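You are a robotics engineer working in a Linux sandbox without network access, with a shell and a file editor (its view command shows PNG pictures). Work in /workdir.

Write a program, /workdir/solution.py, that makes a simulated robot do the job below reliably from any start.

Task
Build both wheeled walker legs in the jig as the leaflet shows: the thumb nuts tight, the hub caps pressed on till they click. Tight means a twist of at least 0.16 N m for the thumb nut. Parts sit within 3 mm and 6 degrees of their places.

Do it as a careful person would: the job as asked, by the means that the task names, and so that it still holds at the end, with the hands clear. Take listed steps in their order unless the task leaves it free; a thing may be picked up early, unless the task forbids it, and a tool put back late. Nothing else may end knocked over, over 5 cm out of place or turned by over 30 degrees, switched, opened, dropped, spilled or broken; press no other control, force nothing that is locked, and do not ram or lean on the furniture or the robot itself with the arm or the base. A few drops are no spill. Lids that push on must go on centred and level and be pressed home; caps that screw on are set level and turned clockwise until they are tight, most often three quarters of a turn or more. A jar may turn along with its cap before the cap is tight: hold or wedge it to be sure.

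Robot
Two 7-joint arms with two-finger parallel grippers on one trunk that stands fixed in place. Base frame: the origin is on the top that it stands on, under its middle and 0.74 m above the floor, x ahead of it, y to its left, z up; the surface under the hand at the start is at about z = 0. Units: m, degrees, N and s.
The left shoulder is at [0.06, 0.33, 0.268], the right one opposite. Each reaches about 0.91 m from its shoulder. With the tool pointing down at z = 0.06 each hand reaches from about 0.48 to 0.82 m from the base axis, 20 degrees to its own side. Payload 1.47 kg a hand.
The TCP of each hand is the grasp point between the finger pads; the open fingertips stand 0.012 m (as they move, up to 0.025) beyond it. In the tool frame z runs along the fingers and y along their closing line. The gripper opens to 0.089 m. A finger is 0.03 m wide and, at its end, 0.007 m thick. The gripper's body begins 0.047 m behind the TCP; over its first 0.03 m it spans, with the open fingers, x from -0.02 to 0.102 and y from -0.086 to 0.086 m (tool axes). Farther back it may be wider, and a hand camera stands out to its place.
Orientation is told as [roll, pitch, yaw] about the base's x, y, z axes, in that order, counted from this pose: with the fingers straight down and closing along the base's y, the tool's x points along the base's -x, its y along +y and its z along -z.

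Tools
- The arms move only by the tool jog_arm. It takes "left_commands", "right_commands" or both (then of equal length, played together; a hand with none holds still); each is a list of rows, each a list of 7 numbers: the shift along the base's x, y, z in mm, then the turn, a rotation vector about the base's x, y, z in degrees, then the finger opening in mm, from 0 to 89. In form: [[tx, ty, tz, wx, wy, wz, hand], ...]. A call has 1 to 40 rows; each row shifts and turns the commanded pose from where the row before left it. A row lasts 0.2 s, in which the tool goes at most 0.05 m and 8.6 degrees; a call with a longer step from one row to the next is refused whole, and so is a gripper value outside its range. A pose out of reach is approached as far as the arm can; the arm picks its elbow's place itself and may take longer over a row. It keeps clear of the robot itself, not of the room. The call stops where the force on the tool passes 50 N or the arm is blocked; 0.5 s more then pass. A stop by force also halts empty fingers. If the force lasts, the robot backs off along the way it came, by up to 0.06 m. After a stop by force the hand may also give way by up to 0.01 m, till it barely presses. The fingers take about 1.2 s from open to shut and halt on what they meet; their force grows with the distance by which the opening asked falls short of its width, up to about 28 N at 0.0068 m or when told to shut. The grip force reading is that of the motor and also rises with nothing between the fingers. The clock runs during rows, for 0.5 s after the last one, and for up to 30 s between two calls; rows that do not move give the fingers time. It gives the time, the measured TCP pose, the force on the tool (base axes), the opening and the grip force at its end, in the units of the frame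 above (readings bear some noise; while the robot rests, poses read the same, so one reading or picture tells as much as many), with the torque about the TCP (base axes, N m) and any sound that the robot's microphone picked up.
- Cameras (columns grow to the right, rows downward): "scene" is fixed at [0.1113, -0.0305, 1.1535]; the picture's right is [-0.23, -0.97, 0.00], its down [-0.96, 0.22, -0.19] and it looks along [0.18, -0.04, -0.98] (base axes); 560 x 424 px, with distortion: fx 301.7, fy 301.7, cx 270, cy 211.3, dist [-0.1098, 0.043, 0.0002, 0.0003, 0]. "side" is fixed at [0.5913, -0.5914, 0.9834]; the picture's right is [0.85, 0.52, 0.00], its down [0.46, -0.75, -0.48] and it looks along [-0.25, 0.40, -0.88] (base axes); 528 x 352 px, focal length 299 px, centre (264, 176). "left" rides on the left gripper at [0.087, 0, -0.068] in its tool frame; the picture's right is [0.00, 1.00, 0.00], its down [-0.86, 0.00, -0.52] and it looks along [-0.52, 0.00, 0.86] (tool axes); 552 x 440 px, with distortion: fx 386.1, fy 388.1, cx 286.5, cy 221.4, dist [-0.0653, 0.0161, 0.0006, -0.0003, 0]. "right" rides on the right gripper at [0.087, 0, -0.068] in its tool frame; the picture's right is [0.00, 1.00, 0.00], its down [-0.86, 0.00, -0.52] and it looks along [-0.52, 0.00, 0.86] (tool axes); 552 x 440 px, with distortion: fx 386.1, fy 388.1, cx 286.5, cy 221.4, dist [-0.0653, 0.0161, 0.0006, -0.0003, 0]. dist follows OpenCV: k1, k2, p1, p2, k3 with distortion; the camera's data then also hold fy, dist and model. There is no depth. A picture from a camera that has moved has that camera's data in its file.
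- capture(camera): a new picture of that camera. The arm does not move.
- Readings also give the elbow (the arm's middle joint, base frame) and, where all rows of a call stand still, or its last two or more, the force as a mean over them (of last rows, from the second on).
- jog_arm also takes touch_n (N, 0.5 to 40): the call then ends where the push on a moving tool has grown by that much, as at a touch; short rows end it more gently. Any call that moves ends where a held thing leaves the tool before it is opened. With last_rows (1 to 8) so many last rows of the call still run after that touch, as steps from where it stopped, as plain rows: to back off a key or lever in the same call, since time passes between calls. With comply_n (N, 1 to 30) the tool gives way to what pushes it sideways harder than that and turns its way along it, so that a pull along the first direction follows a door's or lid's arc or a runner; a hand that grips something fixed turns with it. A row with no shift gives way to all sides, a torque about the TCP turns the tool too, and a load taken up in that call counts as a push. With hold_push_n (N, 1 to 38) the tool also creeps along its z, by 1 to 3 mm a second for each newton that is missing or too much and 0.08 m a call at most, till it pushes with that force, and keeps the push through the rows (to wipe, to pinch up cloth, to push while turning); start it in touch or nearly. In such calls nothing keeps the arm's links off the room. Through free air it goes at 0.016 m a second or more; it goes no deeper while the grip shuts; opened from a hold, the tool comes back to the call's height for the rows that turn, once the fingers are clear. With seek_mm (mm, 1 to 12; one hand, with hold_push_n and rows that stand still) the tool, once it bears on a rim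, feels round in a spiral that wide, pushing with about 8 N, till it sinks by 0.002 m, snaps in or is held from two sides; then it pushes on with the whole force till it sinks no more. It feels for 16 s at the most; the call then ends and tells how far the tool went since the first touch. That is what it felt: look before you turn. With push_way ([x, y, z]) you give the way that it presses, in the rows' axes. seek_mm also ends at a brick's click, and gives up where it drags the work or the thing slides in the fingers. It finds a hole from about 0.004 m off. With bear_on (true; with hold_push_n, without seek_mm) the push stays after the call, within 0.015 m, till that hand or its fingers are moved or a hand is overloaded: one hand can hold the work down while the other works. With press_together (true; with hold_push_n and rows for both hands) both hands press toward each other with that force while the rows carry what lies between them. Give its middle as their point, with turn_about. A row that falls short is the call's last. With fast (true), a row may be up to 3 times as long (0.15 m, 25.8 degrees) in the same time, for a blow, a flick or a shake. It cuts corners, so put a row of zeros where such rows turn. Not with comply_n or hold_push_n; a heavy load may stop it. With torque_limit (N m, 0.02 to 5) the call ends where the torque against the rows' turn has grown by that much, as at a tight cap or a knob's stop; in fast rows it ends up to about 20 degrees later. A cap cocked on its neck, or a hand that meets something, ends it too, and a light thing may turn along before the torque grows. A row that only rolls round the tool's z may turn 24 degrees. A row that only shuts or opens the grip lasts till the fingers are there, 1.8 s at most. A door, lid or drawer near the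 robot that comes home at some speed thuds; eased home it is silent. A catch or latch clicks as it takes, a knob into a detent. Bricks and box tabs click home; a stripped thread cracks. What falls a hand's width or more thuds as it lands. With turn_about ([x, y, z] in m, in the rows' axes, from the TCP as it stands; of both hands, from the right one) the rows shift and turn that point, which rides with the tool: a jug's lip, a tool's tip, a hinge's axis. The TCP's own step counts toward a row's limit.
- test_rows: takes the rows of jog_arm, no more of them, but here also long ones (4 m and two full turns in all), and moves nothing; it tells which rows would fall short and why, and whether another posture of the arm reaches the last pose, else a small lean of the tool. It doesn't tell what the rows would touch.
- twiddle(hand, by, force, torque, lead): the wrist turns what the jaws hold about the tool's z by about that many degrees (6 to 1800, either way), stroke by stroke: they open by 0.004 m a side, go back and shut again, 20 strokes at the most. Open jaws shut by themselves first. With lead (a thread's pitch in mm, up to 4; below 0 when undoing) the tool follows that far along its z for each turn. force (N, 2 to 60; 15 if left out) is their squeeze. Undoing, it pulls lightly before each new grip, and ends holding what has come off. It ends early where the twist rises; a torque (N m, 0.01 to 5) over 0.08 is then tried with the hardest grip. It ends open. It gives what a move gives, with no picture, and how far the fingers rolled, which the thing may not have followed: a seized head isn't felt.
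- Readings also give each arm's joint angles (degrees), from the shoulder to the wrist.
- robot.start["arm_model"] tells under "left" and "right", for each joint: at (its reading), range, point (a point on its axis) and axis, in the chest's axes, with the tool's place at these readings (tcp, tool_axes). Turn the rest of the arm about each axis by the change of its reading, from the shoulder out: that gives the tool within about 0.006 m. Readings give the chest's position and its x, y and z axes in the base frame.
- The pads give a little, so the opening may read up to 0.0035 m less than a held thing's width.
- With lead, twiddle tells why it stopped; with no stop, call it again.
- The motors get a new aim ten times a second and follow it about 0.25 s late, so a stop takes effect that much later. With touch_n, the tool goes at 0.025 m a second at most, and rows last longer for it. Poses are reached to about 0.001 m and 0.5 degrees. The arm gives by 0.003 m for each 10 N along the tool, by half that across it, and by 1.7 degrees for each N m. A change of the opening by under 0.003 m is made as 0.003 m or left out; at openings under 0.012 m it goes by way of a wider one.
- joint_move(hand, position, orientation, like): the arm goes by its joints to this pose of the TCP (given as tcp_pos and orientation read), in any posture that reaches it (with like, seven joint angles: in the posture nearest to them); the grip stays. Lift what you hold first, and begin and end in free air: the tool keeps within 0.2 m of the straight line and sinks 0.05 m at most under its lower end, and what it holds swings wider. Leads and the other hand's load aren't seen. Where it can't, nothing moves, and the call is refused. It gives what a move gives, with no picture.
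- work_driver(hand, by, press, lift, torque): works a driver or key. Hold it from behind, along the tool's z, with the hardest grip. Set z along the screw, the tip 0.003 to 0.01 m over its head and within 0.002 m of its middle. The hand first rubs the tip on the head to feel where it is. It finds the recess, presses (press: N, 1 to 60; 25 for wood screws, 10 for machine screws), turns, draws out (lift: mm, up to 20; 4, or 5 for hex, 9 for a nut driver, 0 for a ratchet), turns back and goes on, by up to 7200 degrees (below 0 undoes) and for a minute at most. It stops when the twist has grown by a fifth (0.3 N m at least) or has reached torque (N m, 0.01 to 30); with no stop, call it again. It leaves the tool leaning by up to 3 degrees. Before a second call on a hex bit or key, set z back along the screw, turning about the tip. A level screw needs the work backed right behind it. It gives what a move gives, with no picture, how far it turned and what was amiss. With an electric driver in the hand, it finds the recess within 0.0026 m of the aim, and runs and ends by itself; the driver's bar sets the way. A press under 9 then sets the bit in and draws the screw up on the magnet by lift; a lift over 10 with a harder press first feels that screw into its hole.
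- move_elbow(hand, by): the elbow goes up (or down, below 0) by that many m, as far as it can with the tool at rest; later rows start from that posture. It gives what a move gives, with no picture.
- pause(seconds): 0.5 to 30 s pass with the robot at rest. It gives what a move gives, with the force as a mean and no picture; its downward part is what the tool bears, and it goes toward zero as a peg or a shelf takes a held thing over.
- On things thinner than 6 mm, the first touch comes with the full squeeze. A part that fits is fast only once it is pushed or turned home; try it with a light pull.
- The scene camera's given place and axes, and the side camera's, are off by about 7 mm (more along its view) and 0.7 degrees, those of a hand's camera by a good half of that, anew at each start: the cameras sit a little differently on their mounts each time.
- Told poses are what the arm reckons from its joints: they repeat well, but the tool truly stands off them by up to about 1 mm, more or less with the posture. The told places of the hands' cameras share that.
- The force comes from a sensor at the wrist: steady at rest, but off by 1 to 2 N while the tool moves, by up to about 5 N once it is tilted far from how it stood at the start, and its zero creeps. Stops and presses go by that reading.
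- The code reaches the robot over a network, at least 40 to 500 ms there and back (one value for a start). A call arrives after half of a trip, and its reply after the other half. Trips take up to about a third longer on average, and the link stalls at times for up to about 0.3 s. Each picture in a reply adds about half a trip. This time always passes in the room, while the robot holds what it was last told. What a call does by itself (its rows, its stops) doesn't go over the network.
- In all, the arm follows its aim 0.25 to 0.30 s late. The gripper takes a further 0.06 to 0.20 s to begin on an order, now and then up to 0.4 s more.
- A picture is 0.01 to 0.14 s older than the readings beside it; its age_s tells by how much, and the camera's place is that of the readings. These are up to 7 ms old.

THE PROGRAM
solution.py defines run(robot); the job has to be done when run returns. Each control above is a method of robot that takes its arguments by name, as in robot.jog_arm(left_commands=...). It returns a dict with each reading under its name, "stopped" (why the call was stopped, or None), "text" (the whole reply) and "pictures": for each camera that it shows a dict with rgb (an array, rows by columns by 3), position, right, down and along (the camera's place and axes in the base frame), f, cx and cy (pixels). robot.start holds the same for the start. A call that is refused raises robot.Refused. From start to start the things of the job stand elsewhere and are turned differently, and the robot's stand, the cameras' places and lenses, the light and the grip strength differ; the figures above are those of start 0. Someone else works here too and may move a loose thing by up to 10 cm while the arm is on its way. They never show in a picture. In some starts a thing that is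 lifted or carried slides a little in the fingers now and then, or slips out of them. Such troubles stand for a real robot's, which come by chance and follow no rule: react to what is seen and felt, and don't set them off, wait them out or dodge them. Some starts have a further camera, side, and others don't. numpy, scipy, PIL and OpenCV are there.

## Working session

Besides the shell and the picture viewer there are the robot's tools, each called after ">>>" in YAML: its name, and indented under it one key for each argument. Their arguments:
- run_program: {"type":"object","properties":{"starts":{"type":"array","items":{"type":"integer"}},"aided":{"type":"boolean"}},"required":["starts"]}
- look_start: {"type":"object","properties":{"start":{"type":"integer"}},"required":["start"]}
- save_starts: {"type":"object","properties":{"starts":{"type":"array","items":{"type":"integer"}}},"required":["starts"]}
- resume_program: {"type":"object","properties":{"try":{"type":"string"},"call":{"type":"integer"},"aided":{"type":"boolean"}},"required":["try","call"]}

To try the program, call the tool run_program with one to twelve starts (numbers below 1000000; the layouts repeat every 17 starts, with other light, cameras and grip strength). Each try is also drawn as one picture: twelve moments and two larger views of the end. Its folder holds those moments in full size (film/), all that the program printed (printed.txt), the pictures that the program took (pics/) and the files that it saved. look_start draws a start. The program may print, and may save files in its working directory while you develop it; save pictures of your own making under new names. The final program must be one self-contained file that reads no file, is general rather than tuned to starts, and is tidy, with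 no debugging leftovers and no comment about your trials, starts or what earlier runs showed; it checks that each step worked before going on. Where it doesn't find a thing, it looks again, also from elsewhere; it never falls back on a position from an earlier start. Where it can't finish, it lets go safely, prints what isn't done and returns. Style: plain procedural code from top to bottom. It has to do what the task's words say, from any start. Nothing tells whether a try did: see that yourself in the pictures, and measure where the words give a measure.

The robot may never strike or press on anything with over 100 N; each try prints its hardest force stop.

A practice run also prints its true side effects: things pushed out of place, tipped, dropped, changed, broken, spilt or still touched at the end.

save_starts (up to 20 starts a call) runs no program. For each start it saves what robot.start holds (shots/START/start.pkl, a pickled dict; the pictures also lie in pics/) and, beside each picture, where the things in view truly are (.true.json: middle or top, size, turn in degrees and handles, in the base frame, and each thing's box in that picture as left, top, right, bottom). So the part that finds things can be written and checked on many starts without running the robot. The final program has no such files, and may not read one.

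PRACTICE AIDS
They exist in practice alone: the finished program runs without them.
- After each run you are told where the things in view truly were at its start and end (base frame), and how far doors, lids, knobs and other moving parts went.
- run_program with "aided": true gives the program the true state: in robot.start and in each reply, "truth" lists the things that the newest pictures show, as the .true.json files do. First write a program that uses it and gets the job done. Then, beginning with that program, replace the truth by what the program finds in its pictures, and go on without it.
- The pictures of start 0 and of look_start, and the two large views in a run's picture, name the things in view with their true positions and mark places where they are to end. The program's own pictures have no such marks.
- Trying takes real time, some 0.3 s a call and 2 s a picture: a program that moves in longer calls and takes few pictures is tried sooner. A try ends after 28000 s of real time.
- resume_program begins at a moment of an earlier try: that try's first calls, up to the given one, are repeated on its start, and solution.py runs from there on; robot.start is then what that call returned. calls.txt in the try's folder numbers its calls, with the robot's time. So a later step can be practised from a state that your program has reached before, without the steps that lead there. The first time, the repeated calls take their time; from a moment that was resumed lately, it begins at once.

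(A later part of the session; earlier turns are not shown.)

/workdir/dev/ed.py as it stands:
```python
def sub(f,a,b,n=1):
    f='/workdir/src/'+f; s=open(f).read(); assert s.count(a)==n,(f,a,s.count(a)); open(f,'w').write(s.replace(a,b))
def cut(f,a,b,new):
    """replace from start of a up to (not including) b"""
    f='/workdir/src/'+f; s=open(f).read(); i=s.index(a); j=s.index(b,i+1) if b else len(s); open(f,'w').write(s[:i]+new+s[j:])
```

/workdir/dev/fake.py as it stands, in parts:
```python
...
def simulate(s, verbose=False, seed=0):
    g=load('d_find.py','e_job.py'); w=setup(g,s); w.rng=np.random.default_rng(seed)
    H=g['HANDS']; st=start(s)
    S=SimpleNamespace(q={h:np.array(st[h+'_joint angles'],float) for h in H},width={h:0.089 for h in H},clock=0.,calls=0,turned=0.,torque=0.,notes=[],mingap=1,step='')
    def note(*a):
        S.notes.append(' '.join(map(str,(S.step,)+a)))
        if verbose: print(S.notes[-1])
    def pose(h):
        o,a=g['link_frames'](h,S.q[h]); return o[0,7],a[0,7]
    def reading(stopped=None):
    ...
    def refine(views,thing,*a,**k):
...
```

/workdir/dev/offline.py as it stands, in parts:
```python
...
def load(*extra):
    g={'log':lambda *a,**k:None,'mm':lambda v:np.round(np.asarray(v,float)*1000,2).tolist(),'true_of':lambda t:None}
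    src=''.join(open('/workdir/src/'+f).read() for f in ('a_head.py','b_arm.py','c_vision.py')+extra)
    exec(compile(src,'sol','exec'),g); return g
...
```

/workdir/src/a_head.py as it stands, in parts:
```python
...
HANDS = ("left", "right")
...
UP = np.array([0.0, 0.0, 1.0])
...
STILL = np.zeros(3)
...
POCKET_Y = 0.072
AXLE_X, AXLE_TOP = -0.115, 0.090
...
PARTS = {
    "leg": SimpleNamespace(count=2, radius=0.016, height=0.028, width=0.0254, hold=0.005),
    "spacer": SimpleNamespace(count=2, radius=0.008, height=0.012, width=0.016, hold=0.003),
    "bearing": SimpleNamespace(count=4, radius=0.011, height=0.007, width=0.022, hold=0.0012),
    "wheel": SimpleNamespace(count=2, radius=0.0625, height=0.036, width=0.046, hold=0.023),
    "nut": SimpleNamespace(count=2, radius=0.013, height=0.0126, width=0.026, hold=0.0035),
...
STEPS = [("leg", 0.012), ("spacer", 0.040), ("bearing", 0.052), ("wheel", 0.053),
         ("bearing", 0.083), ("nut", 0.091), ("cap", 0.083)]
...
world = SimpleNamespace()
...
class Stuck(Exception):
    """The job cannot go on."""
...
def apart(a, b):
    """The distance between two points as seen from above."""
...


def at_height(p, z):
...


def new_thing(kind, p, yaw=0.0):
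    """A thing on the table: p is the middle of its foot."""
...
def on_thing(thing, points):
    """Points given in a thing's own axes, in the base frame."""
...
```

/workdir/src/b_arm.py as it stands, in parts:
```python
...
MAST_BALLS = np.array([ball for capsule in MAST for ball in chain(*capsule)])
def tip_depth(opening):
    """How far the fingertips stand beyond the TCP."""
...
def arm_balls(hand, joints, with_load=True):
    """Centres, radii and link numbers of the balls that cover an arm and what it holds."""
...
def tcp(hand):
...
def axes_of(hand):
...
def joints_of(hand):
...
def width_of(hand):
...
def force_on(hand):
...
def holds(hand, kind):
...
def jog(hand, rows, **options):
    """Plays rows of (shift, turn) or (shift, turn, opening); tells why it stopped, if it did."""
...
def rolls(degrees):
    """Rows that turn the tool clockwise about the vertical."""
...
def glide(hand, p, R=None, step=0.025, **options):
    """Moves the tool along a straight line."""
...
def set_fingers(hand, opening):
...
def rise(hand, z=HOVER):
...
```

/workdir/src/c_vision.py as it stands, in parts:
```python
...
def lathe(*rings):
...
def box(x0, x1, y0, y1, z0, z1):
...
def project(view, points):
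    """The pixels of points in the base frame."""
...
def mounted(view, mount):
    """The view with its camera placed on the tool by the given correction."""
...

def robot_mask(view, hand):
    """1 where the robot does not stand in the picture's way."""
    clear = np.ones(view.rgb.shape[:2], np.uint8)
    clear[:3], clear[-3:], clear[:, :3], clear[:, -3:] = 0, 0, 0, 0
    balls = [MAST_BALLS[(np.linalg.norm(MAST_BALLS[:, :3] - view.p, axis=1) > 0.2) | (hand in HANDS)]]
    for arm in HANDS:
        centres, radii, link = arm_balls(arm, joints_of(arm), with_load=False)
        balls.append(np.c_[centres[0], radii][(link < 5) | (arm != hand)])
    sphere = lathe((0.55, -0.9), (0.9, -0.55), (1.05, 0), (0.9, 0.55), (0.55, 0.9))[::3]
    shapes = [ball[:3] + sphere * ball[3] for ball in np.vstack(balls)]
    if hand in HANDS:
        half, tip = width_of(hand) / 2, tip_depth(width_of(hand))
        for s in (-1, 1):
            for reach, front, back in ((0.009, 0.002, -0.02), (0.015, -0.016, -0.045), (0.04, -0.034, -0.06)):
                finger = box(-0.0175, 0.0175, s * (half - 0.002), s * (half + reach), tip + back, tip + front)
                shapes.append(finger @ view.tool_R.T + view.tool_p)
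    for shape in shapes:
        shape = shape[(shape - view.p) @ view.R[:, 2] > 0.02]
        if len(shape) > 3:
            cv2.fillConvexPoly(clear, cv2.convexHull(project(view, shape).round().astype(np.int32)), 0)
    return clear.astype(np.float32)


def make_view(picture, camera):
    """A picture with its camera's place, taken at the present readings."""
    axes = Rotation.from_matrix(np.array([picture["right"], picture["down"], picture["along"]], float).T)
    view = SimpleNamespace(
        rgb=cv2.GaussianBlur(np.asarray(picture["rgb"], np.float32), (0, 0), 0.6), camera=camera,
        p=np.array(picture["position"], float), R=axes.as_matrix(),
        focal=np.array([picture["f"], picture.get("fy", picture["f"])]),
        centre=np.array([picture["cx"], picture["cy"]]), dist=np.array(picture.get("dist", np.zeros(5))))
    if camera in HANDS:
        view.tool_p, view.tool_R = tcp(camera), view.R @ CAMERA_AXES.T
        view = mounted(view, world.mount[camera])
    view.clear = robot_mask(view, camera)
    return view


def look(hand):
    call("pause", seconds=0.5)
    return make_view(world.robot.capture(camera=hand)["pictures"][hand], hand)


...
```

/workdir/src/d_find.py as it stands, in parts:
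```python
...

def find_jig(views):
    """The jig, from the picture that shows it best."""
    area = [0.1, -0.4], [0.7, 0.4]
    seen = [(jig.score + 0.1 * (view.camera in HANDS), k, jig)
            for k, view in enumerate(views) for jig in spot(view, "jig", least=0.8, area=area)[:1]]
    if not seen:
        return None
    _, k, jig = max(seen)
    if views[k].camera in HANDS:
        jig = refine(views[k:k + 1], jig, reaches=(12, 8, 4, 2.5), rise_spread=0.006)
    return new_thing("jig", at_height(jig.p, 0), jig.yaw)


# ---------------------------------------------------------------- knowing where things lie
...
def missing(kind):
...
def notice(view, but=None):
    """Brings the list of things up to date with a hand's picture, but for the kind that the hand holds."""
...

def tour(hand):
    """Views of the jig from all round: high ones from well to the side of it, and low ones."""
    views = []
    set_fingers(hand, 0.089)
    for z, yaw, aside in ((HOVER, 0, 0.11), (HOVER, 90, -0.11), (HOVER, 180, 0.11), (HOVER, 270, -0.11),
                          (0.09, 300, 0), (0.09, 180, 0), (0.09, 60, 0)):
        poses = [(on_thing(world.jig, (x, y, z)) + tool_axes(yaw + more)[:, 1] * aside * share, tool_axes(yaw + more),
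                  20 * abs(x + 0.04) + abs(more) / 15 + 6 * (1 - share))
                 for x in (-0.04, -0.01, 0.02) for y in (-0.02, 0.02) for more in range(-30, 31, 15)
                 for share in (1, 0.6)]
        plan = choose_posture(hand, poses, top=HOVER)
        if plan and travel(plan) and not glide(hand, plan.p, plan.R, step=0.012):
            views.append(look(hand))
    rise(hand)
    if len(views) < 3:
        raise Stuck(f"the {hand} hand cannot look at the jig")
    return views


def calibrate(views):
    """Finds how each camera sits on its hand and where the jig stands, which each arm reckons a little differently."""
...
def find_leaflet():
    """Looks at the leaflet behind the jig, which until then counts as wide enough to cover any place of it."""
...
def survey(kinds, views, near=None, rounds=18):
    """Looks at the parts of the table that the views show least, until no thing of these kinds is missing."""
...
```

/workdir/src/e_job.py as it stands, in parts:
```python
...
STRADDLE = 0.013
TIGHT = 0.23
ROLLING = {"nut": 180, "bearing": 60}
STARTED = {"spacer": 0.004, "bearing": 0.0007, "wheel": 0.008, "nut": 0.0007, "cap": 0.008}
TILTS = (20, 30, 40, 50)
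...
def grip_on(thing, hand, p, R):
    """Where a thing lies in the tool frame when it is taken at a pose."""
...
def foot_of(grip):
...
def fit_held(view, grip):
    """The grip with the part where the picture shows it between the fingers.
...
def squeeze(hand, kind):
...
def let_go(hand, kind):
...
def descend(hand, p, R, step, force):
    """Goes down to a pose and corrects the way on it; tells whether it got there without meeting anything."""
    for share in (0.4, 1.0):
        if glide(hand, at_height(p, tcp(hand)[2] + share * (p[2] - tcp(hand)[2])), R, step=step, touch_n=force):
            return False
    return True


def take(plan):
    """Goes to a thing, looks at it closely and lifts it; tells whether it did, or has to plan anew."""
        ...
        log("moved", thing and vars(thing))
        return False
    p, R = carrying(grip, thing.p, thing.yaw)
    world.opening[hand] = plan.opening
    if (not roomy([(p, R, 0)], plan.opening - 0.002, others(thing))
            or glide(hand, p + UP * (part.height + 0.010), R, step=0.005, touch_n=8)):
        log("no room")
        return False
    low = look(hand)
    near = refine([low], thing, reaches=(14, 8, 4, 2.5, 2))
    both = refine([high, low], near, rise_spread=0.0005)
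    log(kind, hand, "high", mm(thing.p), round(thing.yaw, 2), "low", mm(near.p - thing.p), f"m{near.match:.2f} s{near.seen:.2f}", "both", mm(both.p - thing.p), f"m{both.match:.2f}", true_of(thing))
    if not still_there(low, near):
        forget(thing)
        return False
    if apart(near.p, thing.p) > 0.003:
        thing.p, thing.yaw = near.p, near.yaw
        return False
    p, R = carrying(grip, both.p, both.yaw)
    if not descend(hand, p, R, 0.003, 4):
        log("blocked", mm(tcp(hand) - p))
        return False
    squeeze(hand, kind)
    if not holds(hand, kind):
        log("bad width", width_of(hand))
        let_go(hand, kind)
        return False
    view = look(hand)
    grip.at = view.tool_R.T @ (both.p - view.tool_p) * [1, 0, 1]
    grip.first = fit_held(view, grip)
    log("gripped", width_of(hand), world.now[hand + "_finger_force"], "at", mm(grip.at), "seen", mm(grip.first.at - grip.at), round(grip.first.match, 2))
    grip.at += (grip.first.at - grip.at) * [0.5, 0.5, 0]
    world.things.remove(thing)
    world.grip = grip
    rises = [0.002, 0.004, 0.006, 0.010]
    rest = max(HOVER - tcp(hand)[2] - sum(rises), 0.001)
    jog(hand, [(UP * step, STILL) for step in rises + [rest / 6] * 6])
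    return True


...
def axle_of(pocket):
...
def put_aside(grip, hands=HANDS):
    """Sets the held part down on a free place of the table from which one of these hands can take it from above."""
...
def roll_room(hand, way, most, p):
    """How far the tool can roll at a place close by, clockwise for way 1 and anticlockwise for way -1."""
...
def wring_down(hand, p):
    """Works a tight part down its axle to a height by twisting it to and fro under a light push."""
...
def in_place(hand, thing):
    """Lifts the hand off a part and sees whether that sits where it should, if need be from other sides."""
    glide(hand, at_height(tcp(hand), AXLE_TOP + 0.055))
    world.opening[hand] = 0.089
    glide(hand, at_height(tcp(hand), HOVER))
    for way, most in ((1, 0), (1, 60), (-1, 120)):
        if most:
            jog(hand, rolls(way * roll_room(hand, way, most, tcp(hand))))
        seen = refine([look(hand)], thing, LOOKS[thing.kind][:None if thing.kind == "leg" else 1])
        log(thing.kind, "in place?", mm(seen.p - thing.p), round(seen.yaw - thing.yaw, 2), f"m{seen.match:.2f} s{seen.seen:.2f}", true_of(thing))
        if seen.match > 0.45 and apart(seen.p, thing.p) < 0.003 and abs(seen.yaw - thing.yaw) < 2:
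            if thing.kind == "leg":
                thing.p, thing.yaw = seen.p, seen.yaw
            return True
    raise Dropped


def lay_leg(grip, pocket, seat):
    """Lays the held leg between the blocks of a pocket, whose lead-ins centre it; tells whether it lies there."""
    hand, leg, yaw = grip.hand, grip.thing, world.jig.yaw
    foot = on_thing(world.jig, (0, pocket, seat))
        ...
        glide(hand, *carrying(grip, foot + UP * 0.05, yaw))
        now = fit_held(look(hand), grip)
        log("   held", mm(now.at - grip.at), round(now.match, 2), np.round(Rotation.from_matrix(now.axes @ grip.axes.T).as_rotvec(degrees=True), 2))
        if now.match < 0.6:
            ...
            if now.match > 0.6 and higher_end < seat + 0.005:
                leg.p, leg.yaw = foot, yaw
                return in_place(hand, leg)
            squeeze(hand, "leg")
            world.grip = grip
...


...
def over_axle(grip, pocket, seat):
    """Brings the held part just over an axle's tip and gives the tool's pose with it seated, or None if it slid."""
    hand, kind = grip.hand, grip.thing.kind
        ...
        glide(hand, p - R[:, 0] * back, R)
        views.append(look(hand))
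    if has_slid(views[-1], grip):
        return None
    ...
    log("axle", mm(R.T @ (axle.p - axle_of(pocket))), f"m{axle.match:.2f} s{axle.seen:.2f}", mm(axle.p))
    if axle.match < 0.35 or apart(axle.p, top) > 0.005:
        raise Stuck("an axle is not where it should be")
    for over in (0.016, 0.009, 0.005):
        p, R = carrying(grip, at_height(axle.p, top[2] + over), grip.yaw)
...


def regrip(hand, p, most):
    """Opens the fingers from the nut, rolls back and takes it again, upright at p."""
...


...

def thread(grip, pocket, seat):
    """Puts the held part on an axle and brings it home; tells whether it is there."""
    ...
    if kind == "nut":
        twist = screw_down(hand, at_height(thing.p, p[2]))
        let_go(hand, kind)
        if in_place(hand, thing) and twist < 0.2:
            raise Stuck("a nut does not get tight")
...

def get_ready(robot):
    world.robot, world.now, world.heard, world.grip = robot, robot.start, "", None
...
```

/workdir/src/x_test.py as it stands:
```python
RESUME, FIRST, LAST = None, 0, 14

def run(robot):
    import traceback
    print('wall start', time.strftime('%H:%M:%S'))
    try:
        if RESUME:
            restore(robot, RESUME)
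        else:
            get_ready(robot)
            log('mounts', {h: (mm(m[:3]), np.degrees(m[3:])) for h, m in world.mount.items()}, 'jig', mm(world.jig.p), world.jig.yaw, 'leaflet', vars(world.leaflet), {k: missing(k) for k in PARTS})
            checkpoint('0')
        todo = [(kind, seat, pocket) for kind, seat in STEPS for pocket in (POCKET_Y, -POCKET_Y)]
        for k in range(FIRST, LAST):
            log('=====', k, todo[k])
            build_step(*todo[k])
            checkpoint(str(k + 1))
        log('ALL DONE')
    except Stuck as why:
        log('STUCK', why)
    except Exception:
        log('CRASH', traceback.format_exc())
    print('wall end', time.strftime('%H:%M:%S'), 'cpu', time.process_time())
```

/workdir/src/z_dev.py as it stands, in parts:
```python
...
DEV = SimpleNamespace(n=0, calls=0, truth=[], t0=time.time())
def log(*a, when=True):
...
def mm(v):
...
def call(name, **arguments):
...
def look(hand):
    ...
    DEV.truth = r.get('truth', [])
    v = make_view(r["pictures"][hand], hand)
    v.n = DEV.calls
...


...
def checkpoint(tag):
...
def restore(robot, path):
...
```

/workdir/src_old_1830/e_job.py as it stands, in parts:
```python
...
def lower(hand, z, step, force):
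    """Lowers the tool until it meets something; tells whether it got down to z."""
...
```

```bash
cd /workdir/dev && cat > e1.py <<'E'
from ed import *
# masks: arms and mast only for wide looks
cut('c_vision.py','def robot_mask(view, hand):','def make_view(','''def arm_shapes(view):
    """The mast and the arms as convex shapes, but for the hand that carries the camera."""
    balls = [MAST_BALLS[(np.linalg.norm(MAST_BALLS[:, :3] - view.p, axis=1) > 0.2) | (view.camera in HANDS)]]
    for arm in HANDS:
        centres, radii, link = arm_balls(arm, joints_of(arm), with_load=False)
        balls.append(np.c_[centres[0], radii][(link < 5) | (arm != view.camera)])
    sphere = lathe((0.55, -0.9), (0.9, -0.55), (1.05, 0), (0.9, 0.55), (0.55, 0.9))[::3]
    return [ball[:3] + sphere * ball[3] for ball in np.vstack(balls)]


def finger_shapes(view):
    half, tip = width_of(view.camera) / 2, tip_depth(width_of(view.camera))
    return [box(-0.0175, 0.0175, s * (half - 0.002), s * (half + reach), tip + back, tip + front) @ view.tool_R.T
            + view.tool_p for s in (-1, 1)
            for reach, front, back in ((0.009, 0.002, -0.02), (0.015, -0.016, -0.045), (0.04, -0.034, -0.06))]


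def mask(view, shapes):
    """1 where none of the shapes stands in the picture's way."""
    clear = np.zeros(view.rgb.shape[:2], np.uint8)
    clear[3:-3, 3:-3] = 1
    for shape in shapes:
        shape = shape[(shape - view.p) @ view.R[:, 2] > 0.02]
        if len(shape) > 3:
            cv2.fillConvexPoly(clear, cv2.convexHull(project(view, shape).round().astype(np.int32)), 0)
    return clear.astype(np.float32)


''')
sub('c_vision.py','''def make_view(picture, camera):
    """A picture with its camera's place, taken at the present readings."""''','''def make_view(picture, camera, close=False):
    """A picture with its camera's place, taken at the present readings; of close things, only fingers hide any."""''')
sub('c_vision.py','''    view.clear = robot_mask(view, camera)
''','''    view.clear = mask(view, (finger_shapes(view) if camera in HANDS else []) + ([] if close else arm_shapes(view)))
''')
sub('c_vision.py','''def look(hand):
    call("pause", seconds=0.5)
    return make_view(world.robot.capture(camera=hand)["pictures"][hand], hand)''','''def look(hand, close=False):
    call("pause", seconds=0.5)
    return make_view(world.robot.capture(camera=hand)["pictures"][hand], hand, close)''')
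sub('z_dev.py','def look(hand):','def look(hand, close=False):')
sub('z_dev.py','make_view(r["pictures"][hand], hand)','make_view(r["pictures"][hand], hand, close)')
sub('e_job.py','low = look(hand)','low = look(hand, close=True)')
sub('e_job.py','''    view = look(hand)
    grip.at = view.tool_R.T''','''    view = look(hand, close=True)
    grip.at = view.tool_R.T''')
sub('e_job.py','seen = refine([look(hand)], thing,','seen = refine([look(hand, close=True)], thing,')
sub('e_job.py','''        now = fit_held(look(hand), grip)
        log("   held"''','''        now = fit_held(look(hand, close=True), grip)
        log("   held"''')
sub('e_job.py','views.append(look(hand))\n    if has_slid','views.append(look(hand, close=True))\n    if has_slid')
# leg release
sub('e_job.py','''            now = fit_held(look(hand), grip)
''','''            leg.p, leg.yaw = foot, yaw
            now = fit_held(look(hand, close=True), grip_on(leg, hand, tcp(hand), axes_of(hand)))
''')
sub('e_job.py','''                leg.p, leg.yaw = foot, yaw
                return in_place(hand, leg)''','''                return in_place(hand, leg)''')
# descend
sub('e_job.py','''            return False
    return True


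def take(plan):''','''            return False
    return np.linalg.norm(tcp(hand) - p) < 0.0025


def take(plan):''')
sub('e_job.py','''        log("blocked", mm(tcp(hand) - p))
''','''        log("blocked", mm(tcp(hand) - p))
        world.barred[hand].append(plan.joints)
''')
# nut
cut('e_job.py','def regrip(hand, p, most):','def thread(grip','''def twist_on(hand):
    return float(world.now[hand + "_wrist_torque"][2])


def wind_back(hand, p, most):
    """Opens the fingers from the nut and rolls back, to stand upright at p."""
    upright = np.degrees(np.cross(axes_of(hand)[:, 2], -UP))
    jog(hand, [(STILL, STILL, PARTS["nut"].width + 0.009)] + [((p - tcp(hand)) / 3, upright / 3)] * 3
        + rolls(-roll_room(hand, -1, most, p)))


def tighten(hand, p):
    """Turns a snug nut on with the hardest grip until it is tight or the fingers slip; gives the greatest twist."""
    wind_back(hand, p, 110)
    zero, peak = twist_on(hand), 0.0
    set_fingers(hand, 0.0)
    for step in range(roll_room(hand, 1, 110, p) // 5 if holds(hand, "nut") else 0):
        jog(hand, [(STILL, -UP * 2.5)] * 2)
        twist = twist_on(hand) - zero
        peak = max(peak, twist)
        log("   tighten", f"twist {twist:.2f}", zero, mm(tcp(hand) - p), force_on(hand), width_of(hand), world.now[hand + "_finger_force"])
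        if peak > TIGHT + 0.04 or (peak > TIGHT and twist < peak - 0.03) or (step > 3 and peak < 0.04):
            break
    return peak


def screw_down(hand, p):
    """Turns the nut in the fingers down its thread stroke by stroke, gripping anew at p; tells whether it got tight."""
    world.grip, tries = None, 0
    for _ in range(60):
        ahead = roll_room(hand, 1, 320, p)
        snug = jog(hand, [(-UP * 0.0015, STILL)] + rolls(ahead), torque_limit=0.1)
        log("   stroke", ahead, bool(snug), mm(tcp(hand) - p), force_on(hand), world.now[hand + "_wrist_torque"], width_of(hand), joints_of(hand))
        while snug and tries < 6:
            twist, tries = tighten(hand, p), tries + 1
            if twist > TIGHT:
                return True
            snug = twist > 0.1
        wind_back(hand, p, 320)
        squeeze(hand, "nut")
        if tries == 6 or not holds(hand, "nut"):
            break
    return False


def enter(grip, pocket, seat):
    """Starts the held part on an axle's tip and gives the tool's pose with it seated, or None if it does not go on."""
    hand, kind, tip = grip.hand, grip.thing.kind, axle_of(pocket)[2] + AXLE_TOP
    for _ in range(4):
        seated = over_axle(grip, pocket, seat)
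        if seated is None:
            break
        on_tip = seated[0] + UP * (tip - seat)
        lower(hand, on_tip[2] - 0.010, 0.001, 3)
        log("entered", mm(foot_of(grip) - at_height(seated[0] + seated[1] @ grip.at, 0)), force_on(hand))
        if kind in ROLLING:
            wring_down(hand, on_tip - UP * STARTED[kind])
        if tcp(hand)[2] < on_tip[2] - STARTED[kind]:
            return seated
        glide(hand, tcp(hand) + UP * 0.022)
    return None


''')
sub('e_job.py','TIGHT = 0.23','TIGHT = 0.19')
sub('e_job.py','"bearing": 0.0007, "wheel": 0.008, "nut": 0.0007','"bearing": 0.004, "wheel": 0.008, "nut": 0.0015')
sub('e_job.py','''        twist = screw_down(hand, at_height(thing.p, p[2]))
        let_go(hand, kind)
        if in_place(hand, thing) and twist < 0.2:''','''        tight = screw_down(hand, at_height(thing.p, p[2]))
        let_go(hand, kind)
        if in_place(hand, thing) and not tight:''')
E
python3 e1.py && cat fake.py | head -150
```

```text
"""Kinematic stand-in for the robot, with true vision: checks planning and code paths."""
import sys, os
os.environ['OMP_NUM_THREADS']='1'; os.environ['OPENBLAS_NUM_THREADS']='1'
from offline import *
from types import SimpleNamespace
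from scipy.spatial.transform import Rotation
import traceback
def simulate(s, verbose=False, seed=0):
    g=load('d_find.py','e_job.py'); w=setup(g,s); w.rng=np.random.default_rng(seed)
    H=g['HANDS']; st=start(s)
    S=SimpleNamespace(q={h:np.array(st[h+'_joint angles'],float) for h in H},width={h:0.089 for h in H},clock=0.,calls=0,turned=0.,torque=0.,notes=[],mingap=1,step='')
    def note(*a):
        S.notes.append(' '.join(map(str,(S.step,)+a)))
        if verbose: print(S.notes[-1])
    def pose(h):
        o,a=g['link_frames'](h,S.q[h]); return o[0,7],a[0,7]
    def reading(stopped=None):
        r={'stopped':stopped,'text':'','clock':S.clock}
        for h in H:
            p,R=pose(h)
            r.update({h+'_tcp_pos':p,h+'_orientation':Rotation.from_matrix(R@g['DOWN']).as_euler('xyz',degrees=True),h+'_joint angles':S.q[h].copy(),h+'_gripper_width':S.width[h],h+'_wrist_force':[0,0,0],h+'_wrist_torque':[0,0,S.torque],h+'_finger_force':0})
        return r
    def check(h,what):
        gap=g['arm_gap'](h,S.q[h],[S.q[g['OTHER'][h]]],aloft=what=='joint')[0]
        if gap<0.004 and gap<S.mingap-0.001: note('gap',h,what,round(gap,4))
        S.mingap=min(S.mingap,gap)
    class Robot:
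        class Refused(Exception): pass
        def pause(self,seconds): S.clock+=seconds; return reading()
        def joint_move(self,hand,position,orientation,like):
            S.clock+=1+np.abs(S.q[hand]-like).max()/60; S.q[hand]=np.array(like); check(hand,'joint'); return reading()
        def jog_arm(self,left_commands=None,right_commands=None,**o):
            h='left' if left_commands else 'right'; rows=np.array(left_commands or right_commands); assert len(rows)<=40, len(rows)
            p,R=pose(h); S.clock+=0.8
            for row in rows:
                roll=np.linalg.norm(row[:3])<1e-9 and np.linalg.norm(np.cross(row[3:6],R[:,2]))<0.5
                assert np.linalg.norm(row[:3])<=50 and np.linalg.norm(row[3:6])<=(24 if roll else 8.6), row
                p=p+row[:3]/1000; R=g['turn'](np.radians(row[3:6]))@R; S.clock+=0.2
                if 'hold_push_n' in o: p=p-[0,0,0.0003]
                q=S.q[h]
                for back in (0.75,0.5,0.25,0) if abs(row[5])>8 else (0,):
                    q,ok=g['solve_joints'](h,p,g['turn'](-back*np.radians(row[3:6]))@R,q,12)
                if not ok[0] or np.abs(q[0]-S.q[h]).max()>40: note('unreachable',h,p,S.q[h]); return reading('blocked')
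                S.q[h]=q[0]; check(h,'jog')
                S.width[h]=row[6]/1000
                if S.kind and abs(S.width[h]-(g['PARTS'][S.kind].width-0.008))<1e-6: S.width[h]=g['PARTS'][S.kind].width
                if S.kind=='nut' and abs(S.width[h]-0.026)<1e-6 and w.grip is None and row[5]<0:
                    S.turned-=row[5]; S.torque=max(0,(S.turned-2800)*0.006)
                    if S.torque>o.get('torque_limit',9): return reading('torque')
                elif S.width[h]>0.03: S.torque=0
            return reading()
    w.robot=Robot(); S.kind=None; w.now=reading()
    g['log']=lambda *a,**k: note(*a) if a and a[0] in ('no way','no room','put aside','blocked','moved') else None
    g['look']=lambda hand: (g['call']('pause',seconds=0.5),SimpleNamespace(tool_p=pose(hand)[0],tool_R=pose(hand)[1]))[1]
    g['notice']=lambda view,but=None: None; g['leg_agrees']=lambda *a: True
    def refine(views,thing,*a,**k):
        t=g['new_thing'](thing.kind,thing.p,thing.yaw); t.match=t.seen=1; return t
    g['refine']=refine
    g['fit_held']=lambda view,grip: SimpleNamespace(**{**vars(grip),'match':1,'at':grip.at.copy()})
    def press(hand,p,R,least,most): g['glide'](hand,p,R); w.heard='snap'; return 0.
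    g['press']=press
    take0=g['take']; sd0=g['screw_down']
    def sd(hand,p):
        t=S.clock; rr=g['roll_room'](hand,1,320,p)+g['roll_room'](hand,-1,320,p); r=sd0(hand,p); note('screw',hand,'room',rr,'time',round(S.clock-t),'twist',round(r,2)); return r
    g['screw_down']=sd
    def take(plan):
        S.kind=plan.thing.kind; S.turned=0
        tilt=round(np.degrees(np.arccos(min(1,-plan.R[2,2]))))
        S.flips=getattr(S,'flips',0)+int(plan.joints[5]<0)
        if verbose or tilt or plan.cost>16 or plan.opening<g['PARTS'][S.kind].width+0.012: note('take',plan.hand,S.kind,plan.thing.p,'tilt',tilt,'cost',round(plan.cost,1),'opening',plan.opening)
        return take0(plan)
    g['take']=take
    def watch(name):
        f=g[name]
        def h(*a,**k):
            r=f(*a,**k)
            if not r: note(name,'failed',a[0] if isinstance(a[0],str) else a[0].hand, (a[0].joints.round(),a[0].p) if name=='travel' else '')
            return r
        g[name]=h
    for n in ('travel','make_room','find_way'): watch(n)
    pa0=g['put_aside']
    def pa(*a,**k):
        S.aside=getattr(S,'aside',0)+1
        if S.aside>3: raise g['Stuck']('too many')
        return pa0(*a,**k)
    g['put_aside']=pa
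    t0=time.process_time()
    try:
        if os.environ.get('LEAF'):
            g['DEV']=SimpleNamespace(truth=[]); L=w.leaflet; w.leaflet=g['new_thing']('leaflet',g['on_thing'](w.jig,(0.17,0,0))); w.leaflet.half_width=0.3
            for h in H:
                V=g['tour'](h); note('tour',h,len(V),[np.round((v.tool_p-w.jig.p)*100).astype(int).tolist() for v in V],round(S.clock))
            g['find_leaflet'](); note('leaflet look',[np.round(pose(h)[0]-w.jig.p,2) for h in H],S.clock); w.leaflet=L
        for kind,seat in g['STEPS']:
            for pocket in (0.072,-0.072):
                S.step=f'{kind}{pocket:+.2f}'; g['build_step'](kind,seat,pocket)
        end='done'
    except g['Stuck'] as e: end=f'STUCK {S.step} {e}'
    except Exception: end=traceback.format_exc()[-300:]
    return f'--- {s} seed {seed}: {end} clock {S.clock:.0f} cpu {time.process_time()-t0:.0f} mingap {S.mingap:.3f} flips {S.flips}\n'+'\n'.join('   '+n[:170] for n in S.notes if not(' screw ' in n and 'twist 0.2' in n))
if __name__=='__main__':
    import multiprocessing as mp
    seed=int(os.environ.get('SEED',0))
    starts=[int(a) for a in sys.argv[1:]] or range(17)
    from functools import partial
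    with mp.Pool(2) as P:
        for r in P.imap(partial(simulate,seed=seed),starts): print(r,flush=True)
```

```bash
cd /workdir && python3 - <<'E'
import re,glob,collections
M=collections.defaultdict(list);H=collections.defaultdict(list);A=collections.defaultdict(list);P=collections.defaultdict(list);L=collections.defaultdict(list)
for f in sorted(glob.glob('runs/015*/log.txt')):
    for l in open(f):
        m=re.search(r"\] (\w+) (left|right) high.* m(\S+) s.* both",l)
        if m: kind=m.group(1); L[kind].append(float(m.group(3)))
        if '] gripped' in l: M[kind].append(float(l.split()[-1]))
        m=re.search(r"held \[.*?\] (\S+)",l)
        if m: H[kind].append(float(m.group(1)))
        m=re.search(r"axle \[.*?\] m(\S+)",l)
        if m: A[kind].append(float(m.group(1)))
        m=re.search(r"\] (\w+) in place.* m(\S+) s",l)
        if m: P[m.group(1)].append(float(m.group(2)))
for n,D in (('low',L),('gripped',M),('held',H),('axle',A),('place',P)):
    for k,v in D.items(): print(n,k,len(v),[x for x in sorted(v) if x>0][:7])
E
```

```text
low leg 27 [0.96, 0.96, 0.99, 1.0, 1.0, 1.0, 1.0]
low spacer 25 [0.71, 0.78, 0.8, 0.8, 0.82, 0.83, 0.83]
low bearing 57 [0.78, 0.94, 0.94, 0.97, 0.98, 0.98, 0.98]
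low wheel 21 [0.15, 0.69, 0.79, 0.81, 0.82, 0.82, 0.84]
low nut 21 [0.73, 0.84, 0.9, 0.91, 0.93, 0.93, 0.93]
low cap 14 [0.72, 0.78, 0.82, 0.82, 0.82, 0.82, 0.83]
gripped leg 27 [0.83, 0.85, 0.86, 0.86, 0.87, 0.87, 0.87]
gripped spacer 25 [0.52, 0.57, 0.58, 0.62, 0.63, 0.64, 0.66]
gripped bearing 57 [0.74, 0.8, 0.85, 0.94, 0.94, 0.94, 0.95]
gripped wheel 19 [0.5, 0.55, 0.57, 0.58, 0.6, 0.62, 0.64]
gripped nut 20 [0.58, 0.86, 0.9, 0.94, 0.94, 0.95, 0.98]
gripped cap 14 [0.54, 0.75, 0.76, 0.98, 0.98, 1.0, 1.0]
held leg 29 [0.2, 0.21, 0.83, 0.87, 0.87, 0.88, 0.89]
held spacer 25 [0.52, 0.52, 0.52, 0.53, 0.54, 0.56, 0.56]
held bearing 63 [0.19, 0.6, 0.64, 0.71, 0.74, 0.74, 0.76]
held wheel 20 [0.39, 0.52, 0.53, 0.53, 0.53, 0.54, 0.57]
held nut 17 [0.98, 0.98, 0.98, 0.99, 0.99, 0.99, 0.99]
held cap 14 [0.55, 0.64, 0.82, 0.92, 0.95, 0.96, 0.98]
axle spacer 24 [0.68, 0.68, 0.77, 0.77, 0.78, 0.79, 0.79]
axle bearing 47 [0.24, 0.33, 0.36, 0.46, 0.48, 0.49, 0.5]
axle wheel 20 [0.5, 0.51, 0.51, 0.52, 0.53, 0.56, 0.56]
axle nut 17 [0.66, 0.66, 0.67, 0.67, 0.67, 0.68, 0.68]
axle cap 14 [0.78, 0.85, 0.87, 0.88, 0.89, 0.89, 0.89]
place leg 24 [0.91, 0.94, 0.98, 0.98, 0.98, 0.98, 0.98]
place spacer 24 [0.64, 0.65, 0.69, 0.69, 0.72, 0.72, 0.72]
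place bearing 39 [0.54, 0.64, 0.77, 0.8, 0.8, 0.8, 0.8]
place wheel 18 [0.87, 0.9, 0.99, 1.0, 1.0, 1.0, 1.0]
place nut 17 [0.55, 0.6, 0.61, 0.63, 0.65, 0.67, 0.68]
place cap 14 [0.77, 0.78, 0.81, 0.82, 0.86, 0.87, 0.88]
```

```bash
cd /workdir/dev && cat > e2.py <<'E'
from ed import *
sub('e_job.py','''    grip.at += (grip.first.at - grip.at) * [0.5, 0.5, 0]
''','''    if grip.first.match < 0.3:
        let_go(hand, kind)
        return False
    grip.at += (grip.first.at - grip.at) * [0.5, 0.5, 0]
''')
sub('e_job.py','''    if axle.match < 0.35 or apart(axle.p, top) > 0.005:
        raise Stuck("an axle is not where it should be")
''','''    if axle.match < 0.35 or apart(axle.p, top) > 0.005:
        return None
''')
sub('e_job.py','''"""Brings the held part just over an axle's tip and gives the tool's pose with it seated, or None if it slid."""''',
'''"""Brings the held part just over an axle's tip and gives the tool's pose with it seated.

    Gives None where the part has slid in the fingers or the axle does not show.
    """''')
sub('d_find.py','''def find_jig(views):
    """The jig, from the picture that shows it best."""''','''def spot_jig(views):
    """The jig, from the picture that shows it best."""''')
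sub('d_find.py','''def tour(hand):''','''def find_jig(views):
    """The jig from the first views or, failing that, from new ones with the hands raised and turned."""
    for degrees in (50, 50, -150, -50, 0):
        jig = spot_jig(views)
        if jig:
            return jig
        for hand in HANDS:
            jog(hand, [(UP * 0.025, STILL)] + rolls(degrees), touch_n=8)
        views = [look(camera) for camera in (*HANDS, "scene")]
    raise Stuck("the jig cannot be found")


def tour(hand):''')
sub('c_vision.py','''def look(hand, close=False):
    call("pause", seconds=0.5)
    return make_view(world.robot.capture(camera=hand)["pictures"][hand], hand, close)''','''def look(camera, close=False):
    call("pause", seconds=0.5)
    return make_view(world.robot.capture(camera=camera)["pictures"][camera], camera, close)''')
cut('e_job.py','def get_ready(robot):',None,'''def get_ready():
    """Finds the jig, how the cameras sit on the hands, the leaflet and the parts."""
    first = {camera: make_view(picture, camera) for camera, picture in world.now["pictures"].items()}
    world.jig = find_jig(list(first.values()))
    world.leaflet = new_thing("leaflet", on_thing(world.jig, (0.17, 0, 0)))
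    world.leaflet.half_width = 0.30
    views = tour("left") + tour("right")
    calibrate(views)
    views = [mounted(view, world.mount[view.camera]) for view in [first[hand] for hand in HANDS] + views]
    find_leaflet()
    for view in views:
        notice(view)
    survey(list(PARTS), views)


def clear_away():
    """Sets down what is still held and takes both hands clear."""
    if world.grip:
        hand, kind = world.grip.hand, world.grip.thing.kind
        try:
            put_aside(world.grip)
        except (Stuck, Dropped, world.robot.Refused):
            world.grip = None
            lower(hand, 0.02, 0.004, 3)
            let_go(hand, kind)
    for hand in HANDS:
        rise(hand)
        set_fingers(hand, 0.089)


def run(robot):
    world.robot, world.now, world.heard, world.grip = robot, robot.start, "", None
    world.rng, world.things, world.lost_at = np.random.default_rng(0), [], {}
    world.stacks, world.barred = {POCKET_Y: [], -POCKET_Y: []}, {hand: [] for hand in HANDS}
    world.opening, world.mount = dict.fromkeys(HANDS, 0.089), dict.fromkeys(HANDS, np.zeros(6))
    todo = [(kind, seat, pocket) for kind, seat in STEPS for pocket in world.stacks]
    try:
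        get_ready()
        while todo:
            build_step(*todo[0])
            todo.pop(0)
        print("Both walker legs are built.")
    except (Stuck, robot.Refused) as why:
        rest = ", ".join(f"{'left' if pocket > 0 else 'right'} {kind}" for kind, _, pocket in todo)
        print(f"Not finished: {why}. Still to be fitted: {rest}.")
    clear_away()
''')
open('/workdir/src/x_test.py','w').write('''RESUME, FIRST, LAST = None, 0, 14

_build_step, _get_ready, _run = build_step, get_ready, run
DEV.step = 0


def get_ready():
    if RESUME:
        return restore(world.robot, RESUME)
    _get_ready()
    log('mounts', {h: (mm(m[:3]), np.degrees(m[3:])) for h, m in world.mount.items()}, 'jig', mm(world.jig.p), world.jig.yaw, 'leaflet', vars(world.leaflet), {k: missing(k) for k in PARTS})
    checkpoint('0')


def build_step(*a):
    k = DEV.step
    DEV.step += 1
    if FIRST <= k < LAST:
        log('=====', k, a)
        try:
            _build_step(*a)
        except Exception as why:
            log('STUCK', why)
            raise
        checkpoint(str(k + 1))
        log('ALL DONE', when=k == 13)


def run(robot):
    import traceback
    try:
        _run(robot)
    except Exception:
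        log('CRASH', traceback.format_exc())
''')
E
python3 e2.py; sed -i "s/g\['look'\]=lambda hand:/g['look']=lambda hand,close=False:/; s/if S.kind and abs(S.width\[h\]-(g\['PARTS'\]\[S.kind\].width-0.008))<1e-6:/if S.kind and (abs(S.width[h]-(g['PARTS'][S.kind].width-0.008))<1e-6 or (S.kind=='nut' and S.width[h]==0)):/; s/'twist',round(r,2))/'twist',0.2*r)/" fake.py
cat > strip.py <<'E'
"""Writes the final program: the sources without their log lines."""
import re,sys
s=''.join(open('/workdir/src/'+f).read() for f in ('a_head.py','b_arm.py','c_vision.py','d_find.py','e_job.py'))
s=''.join(l for l in s.splitlines(True) if not re.match(r'\s*log\(',l)).rstrip()+'\n'
out=sys.argv[1] if len(sys.argv)>1 else '/workdir/solution.py'
open(out,'w').write(s); compile(s,out,'exec')
for k,l in enumerate(s.splitlines(),1):
    if len(l)>120: print('long',k,len(l),l[:70])
    if re.search(r'\b(mm|true_of|DEV)\b\s*[(.]',l): print('dev',k,l)
print(len(s.splitlines()),'lines')
E
python3 strip.py /workdir/final_try.py; python3 names.py /workdir/final_try.py | grep -v "unused local" | head; cd ..; ./build.sh src/e_job.py src/z_dev.py src/x_test.py; cd dev; timeout 500 python3 fake.py 0 10 > /tmp/f.txt 2>&1; cut -c1-200 /tmp/f.txt | head -30
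```

```text
long 236 121     gap = np.minimum(TABLE_SIDE - np.abs(centres[..., 1] - world.jig.p
long 329 122     if world.grip and ("left the tool" in str(world.now["stopped"]) or
long 536 123                          + [below + np.eye(7)[6] * angle for angle in 
long 1468 124         shapes += [(lathe((0.004, lift[2] + PARTS[top.kind].height), (
long 1618 122             plan.cost += 8 * apart(plan.thing.p, axle_of(pocket)) + (f
1711 lines
unused globals ['run']
long lines [236, 329, 536, 1468, 1618]
--- 0 seed 0: done clock 808 cpu 37 mingap 0.031 flips 0

--- 10 seed 0: done clock 948 cpu 49 mingap 0.008 flips 2
   bearing-0.07 take left bearing [0.315 0.471 0.02 ] tilt 0 cost 19.1 opening 0.034999999999999996
   wheel+0.07 take left cap [-0.002  0.232  0.   ] tilt 40 cost 6.8 opening 0.059
   wheel+0.07 put aside cap [269.0, -120.0, 0.0] foot [269.0, -120.0, -12.0]
```

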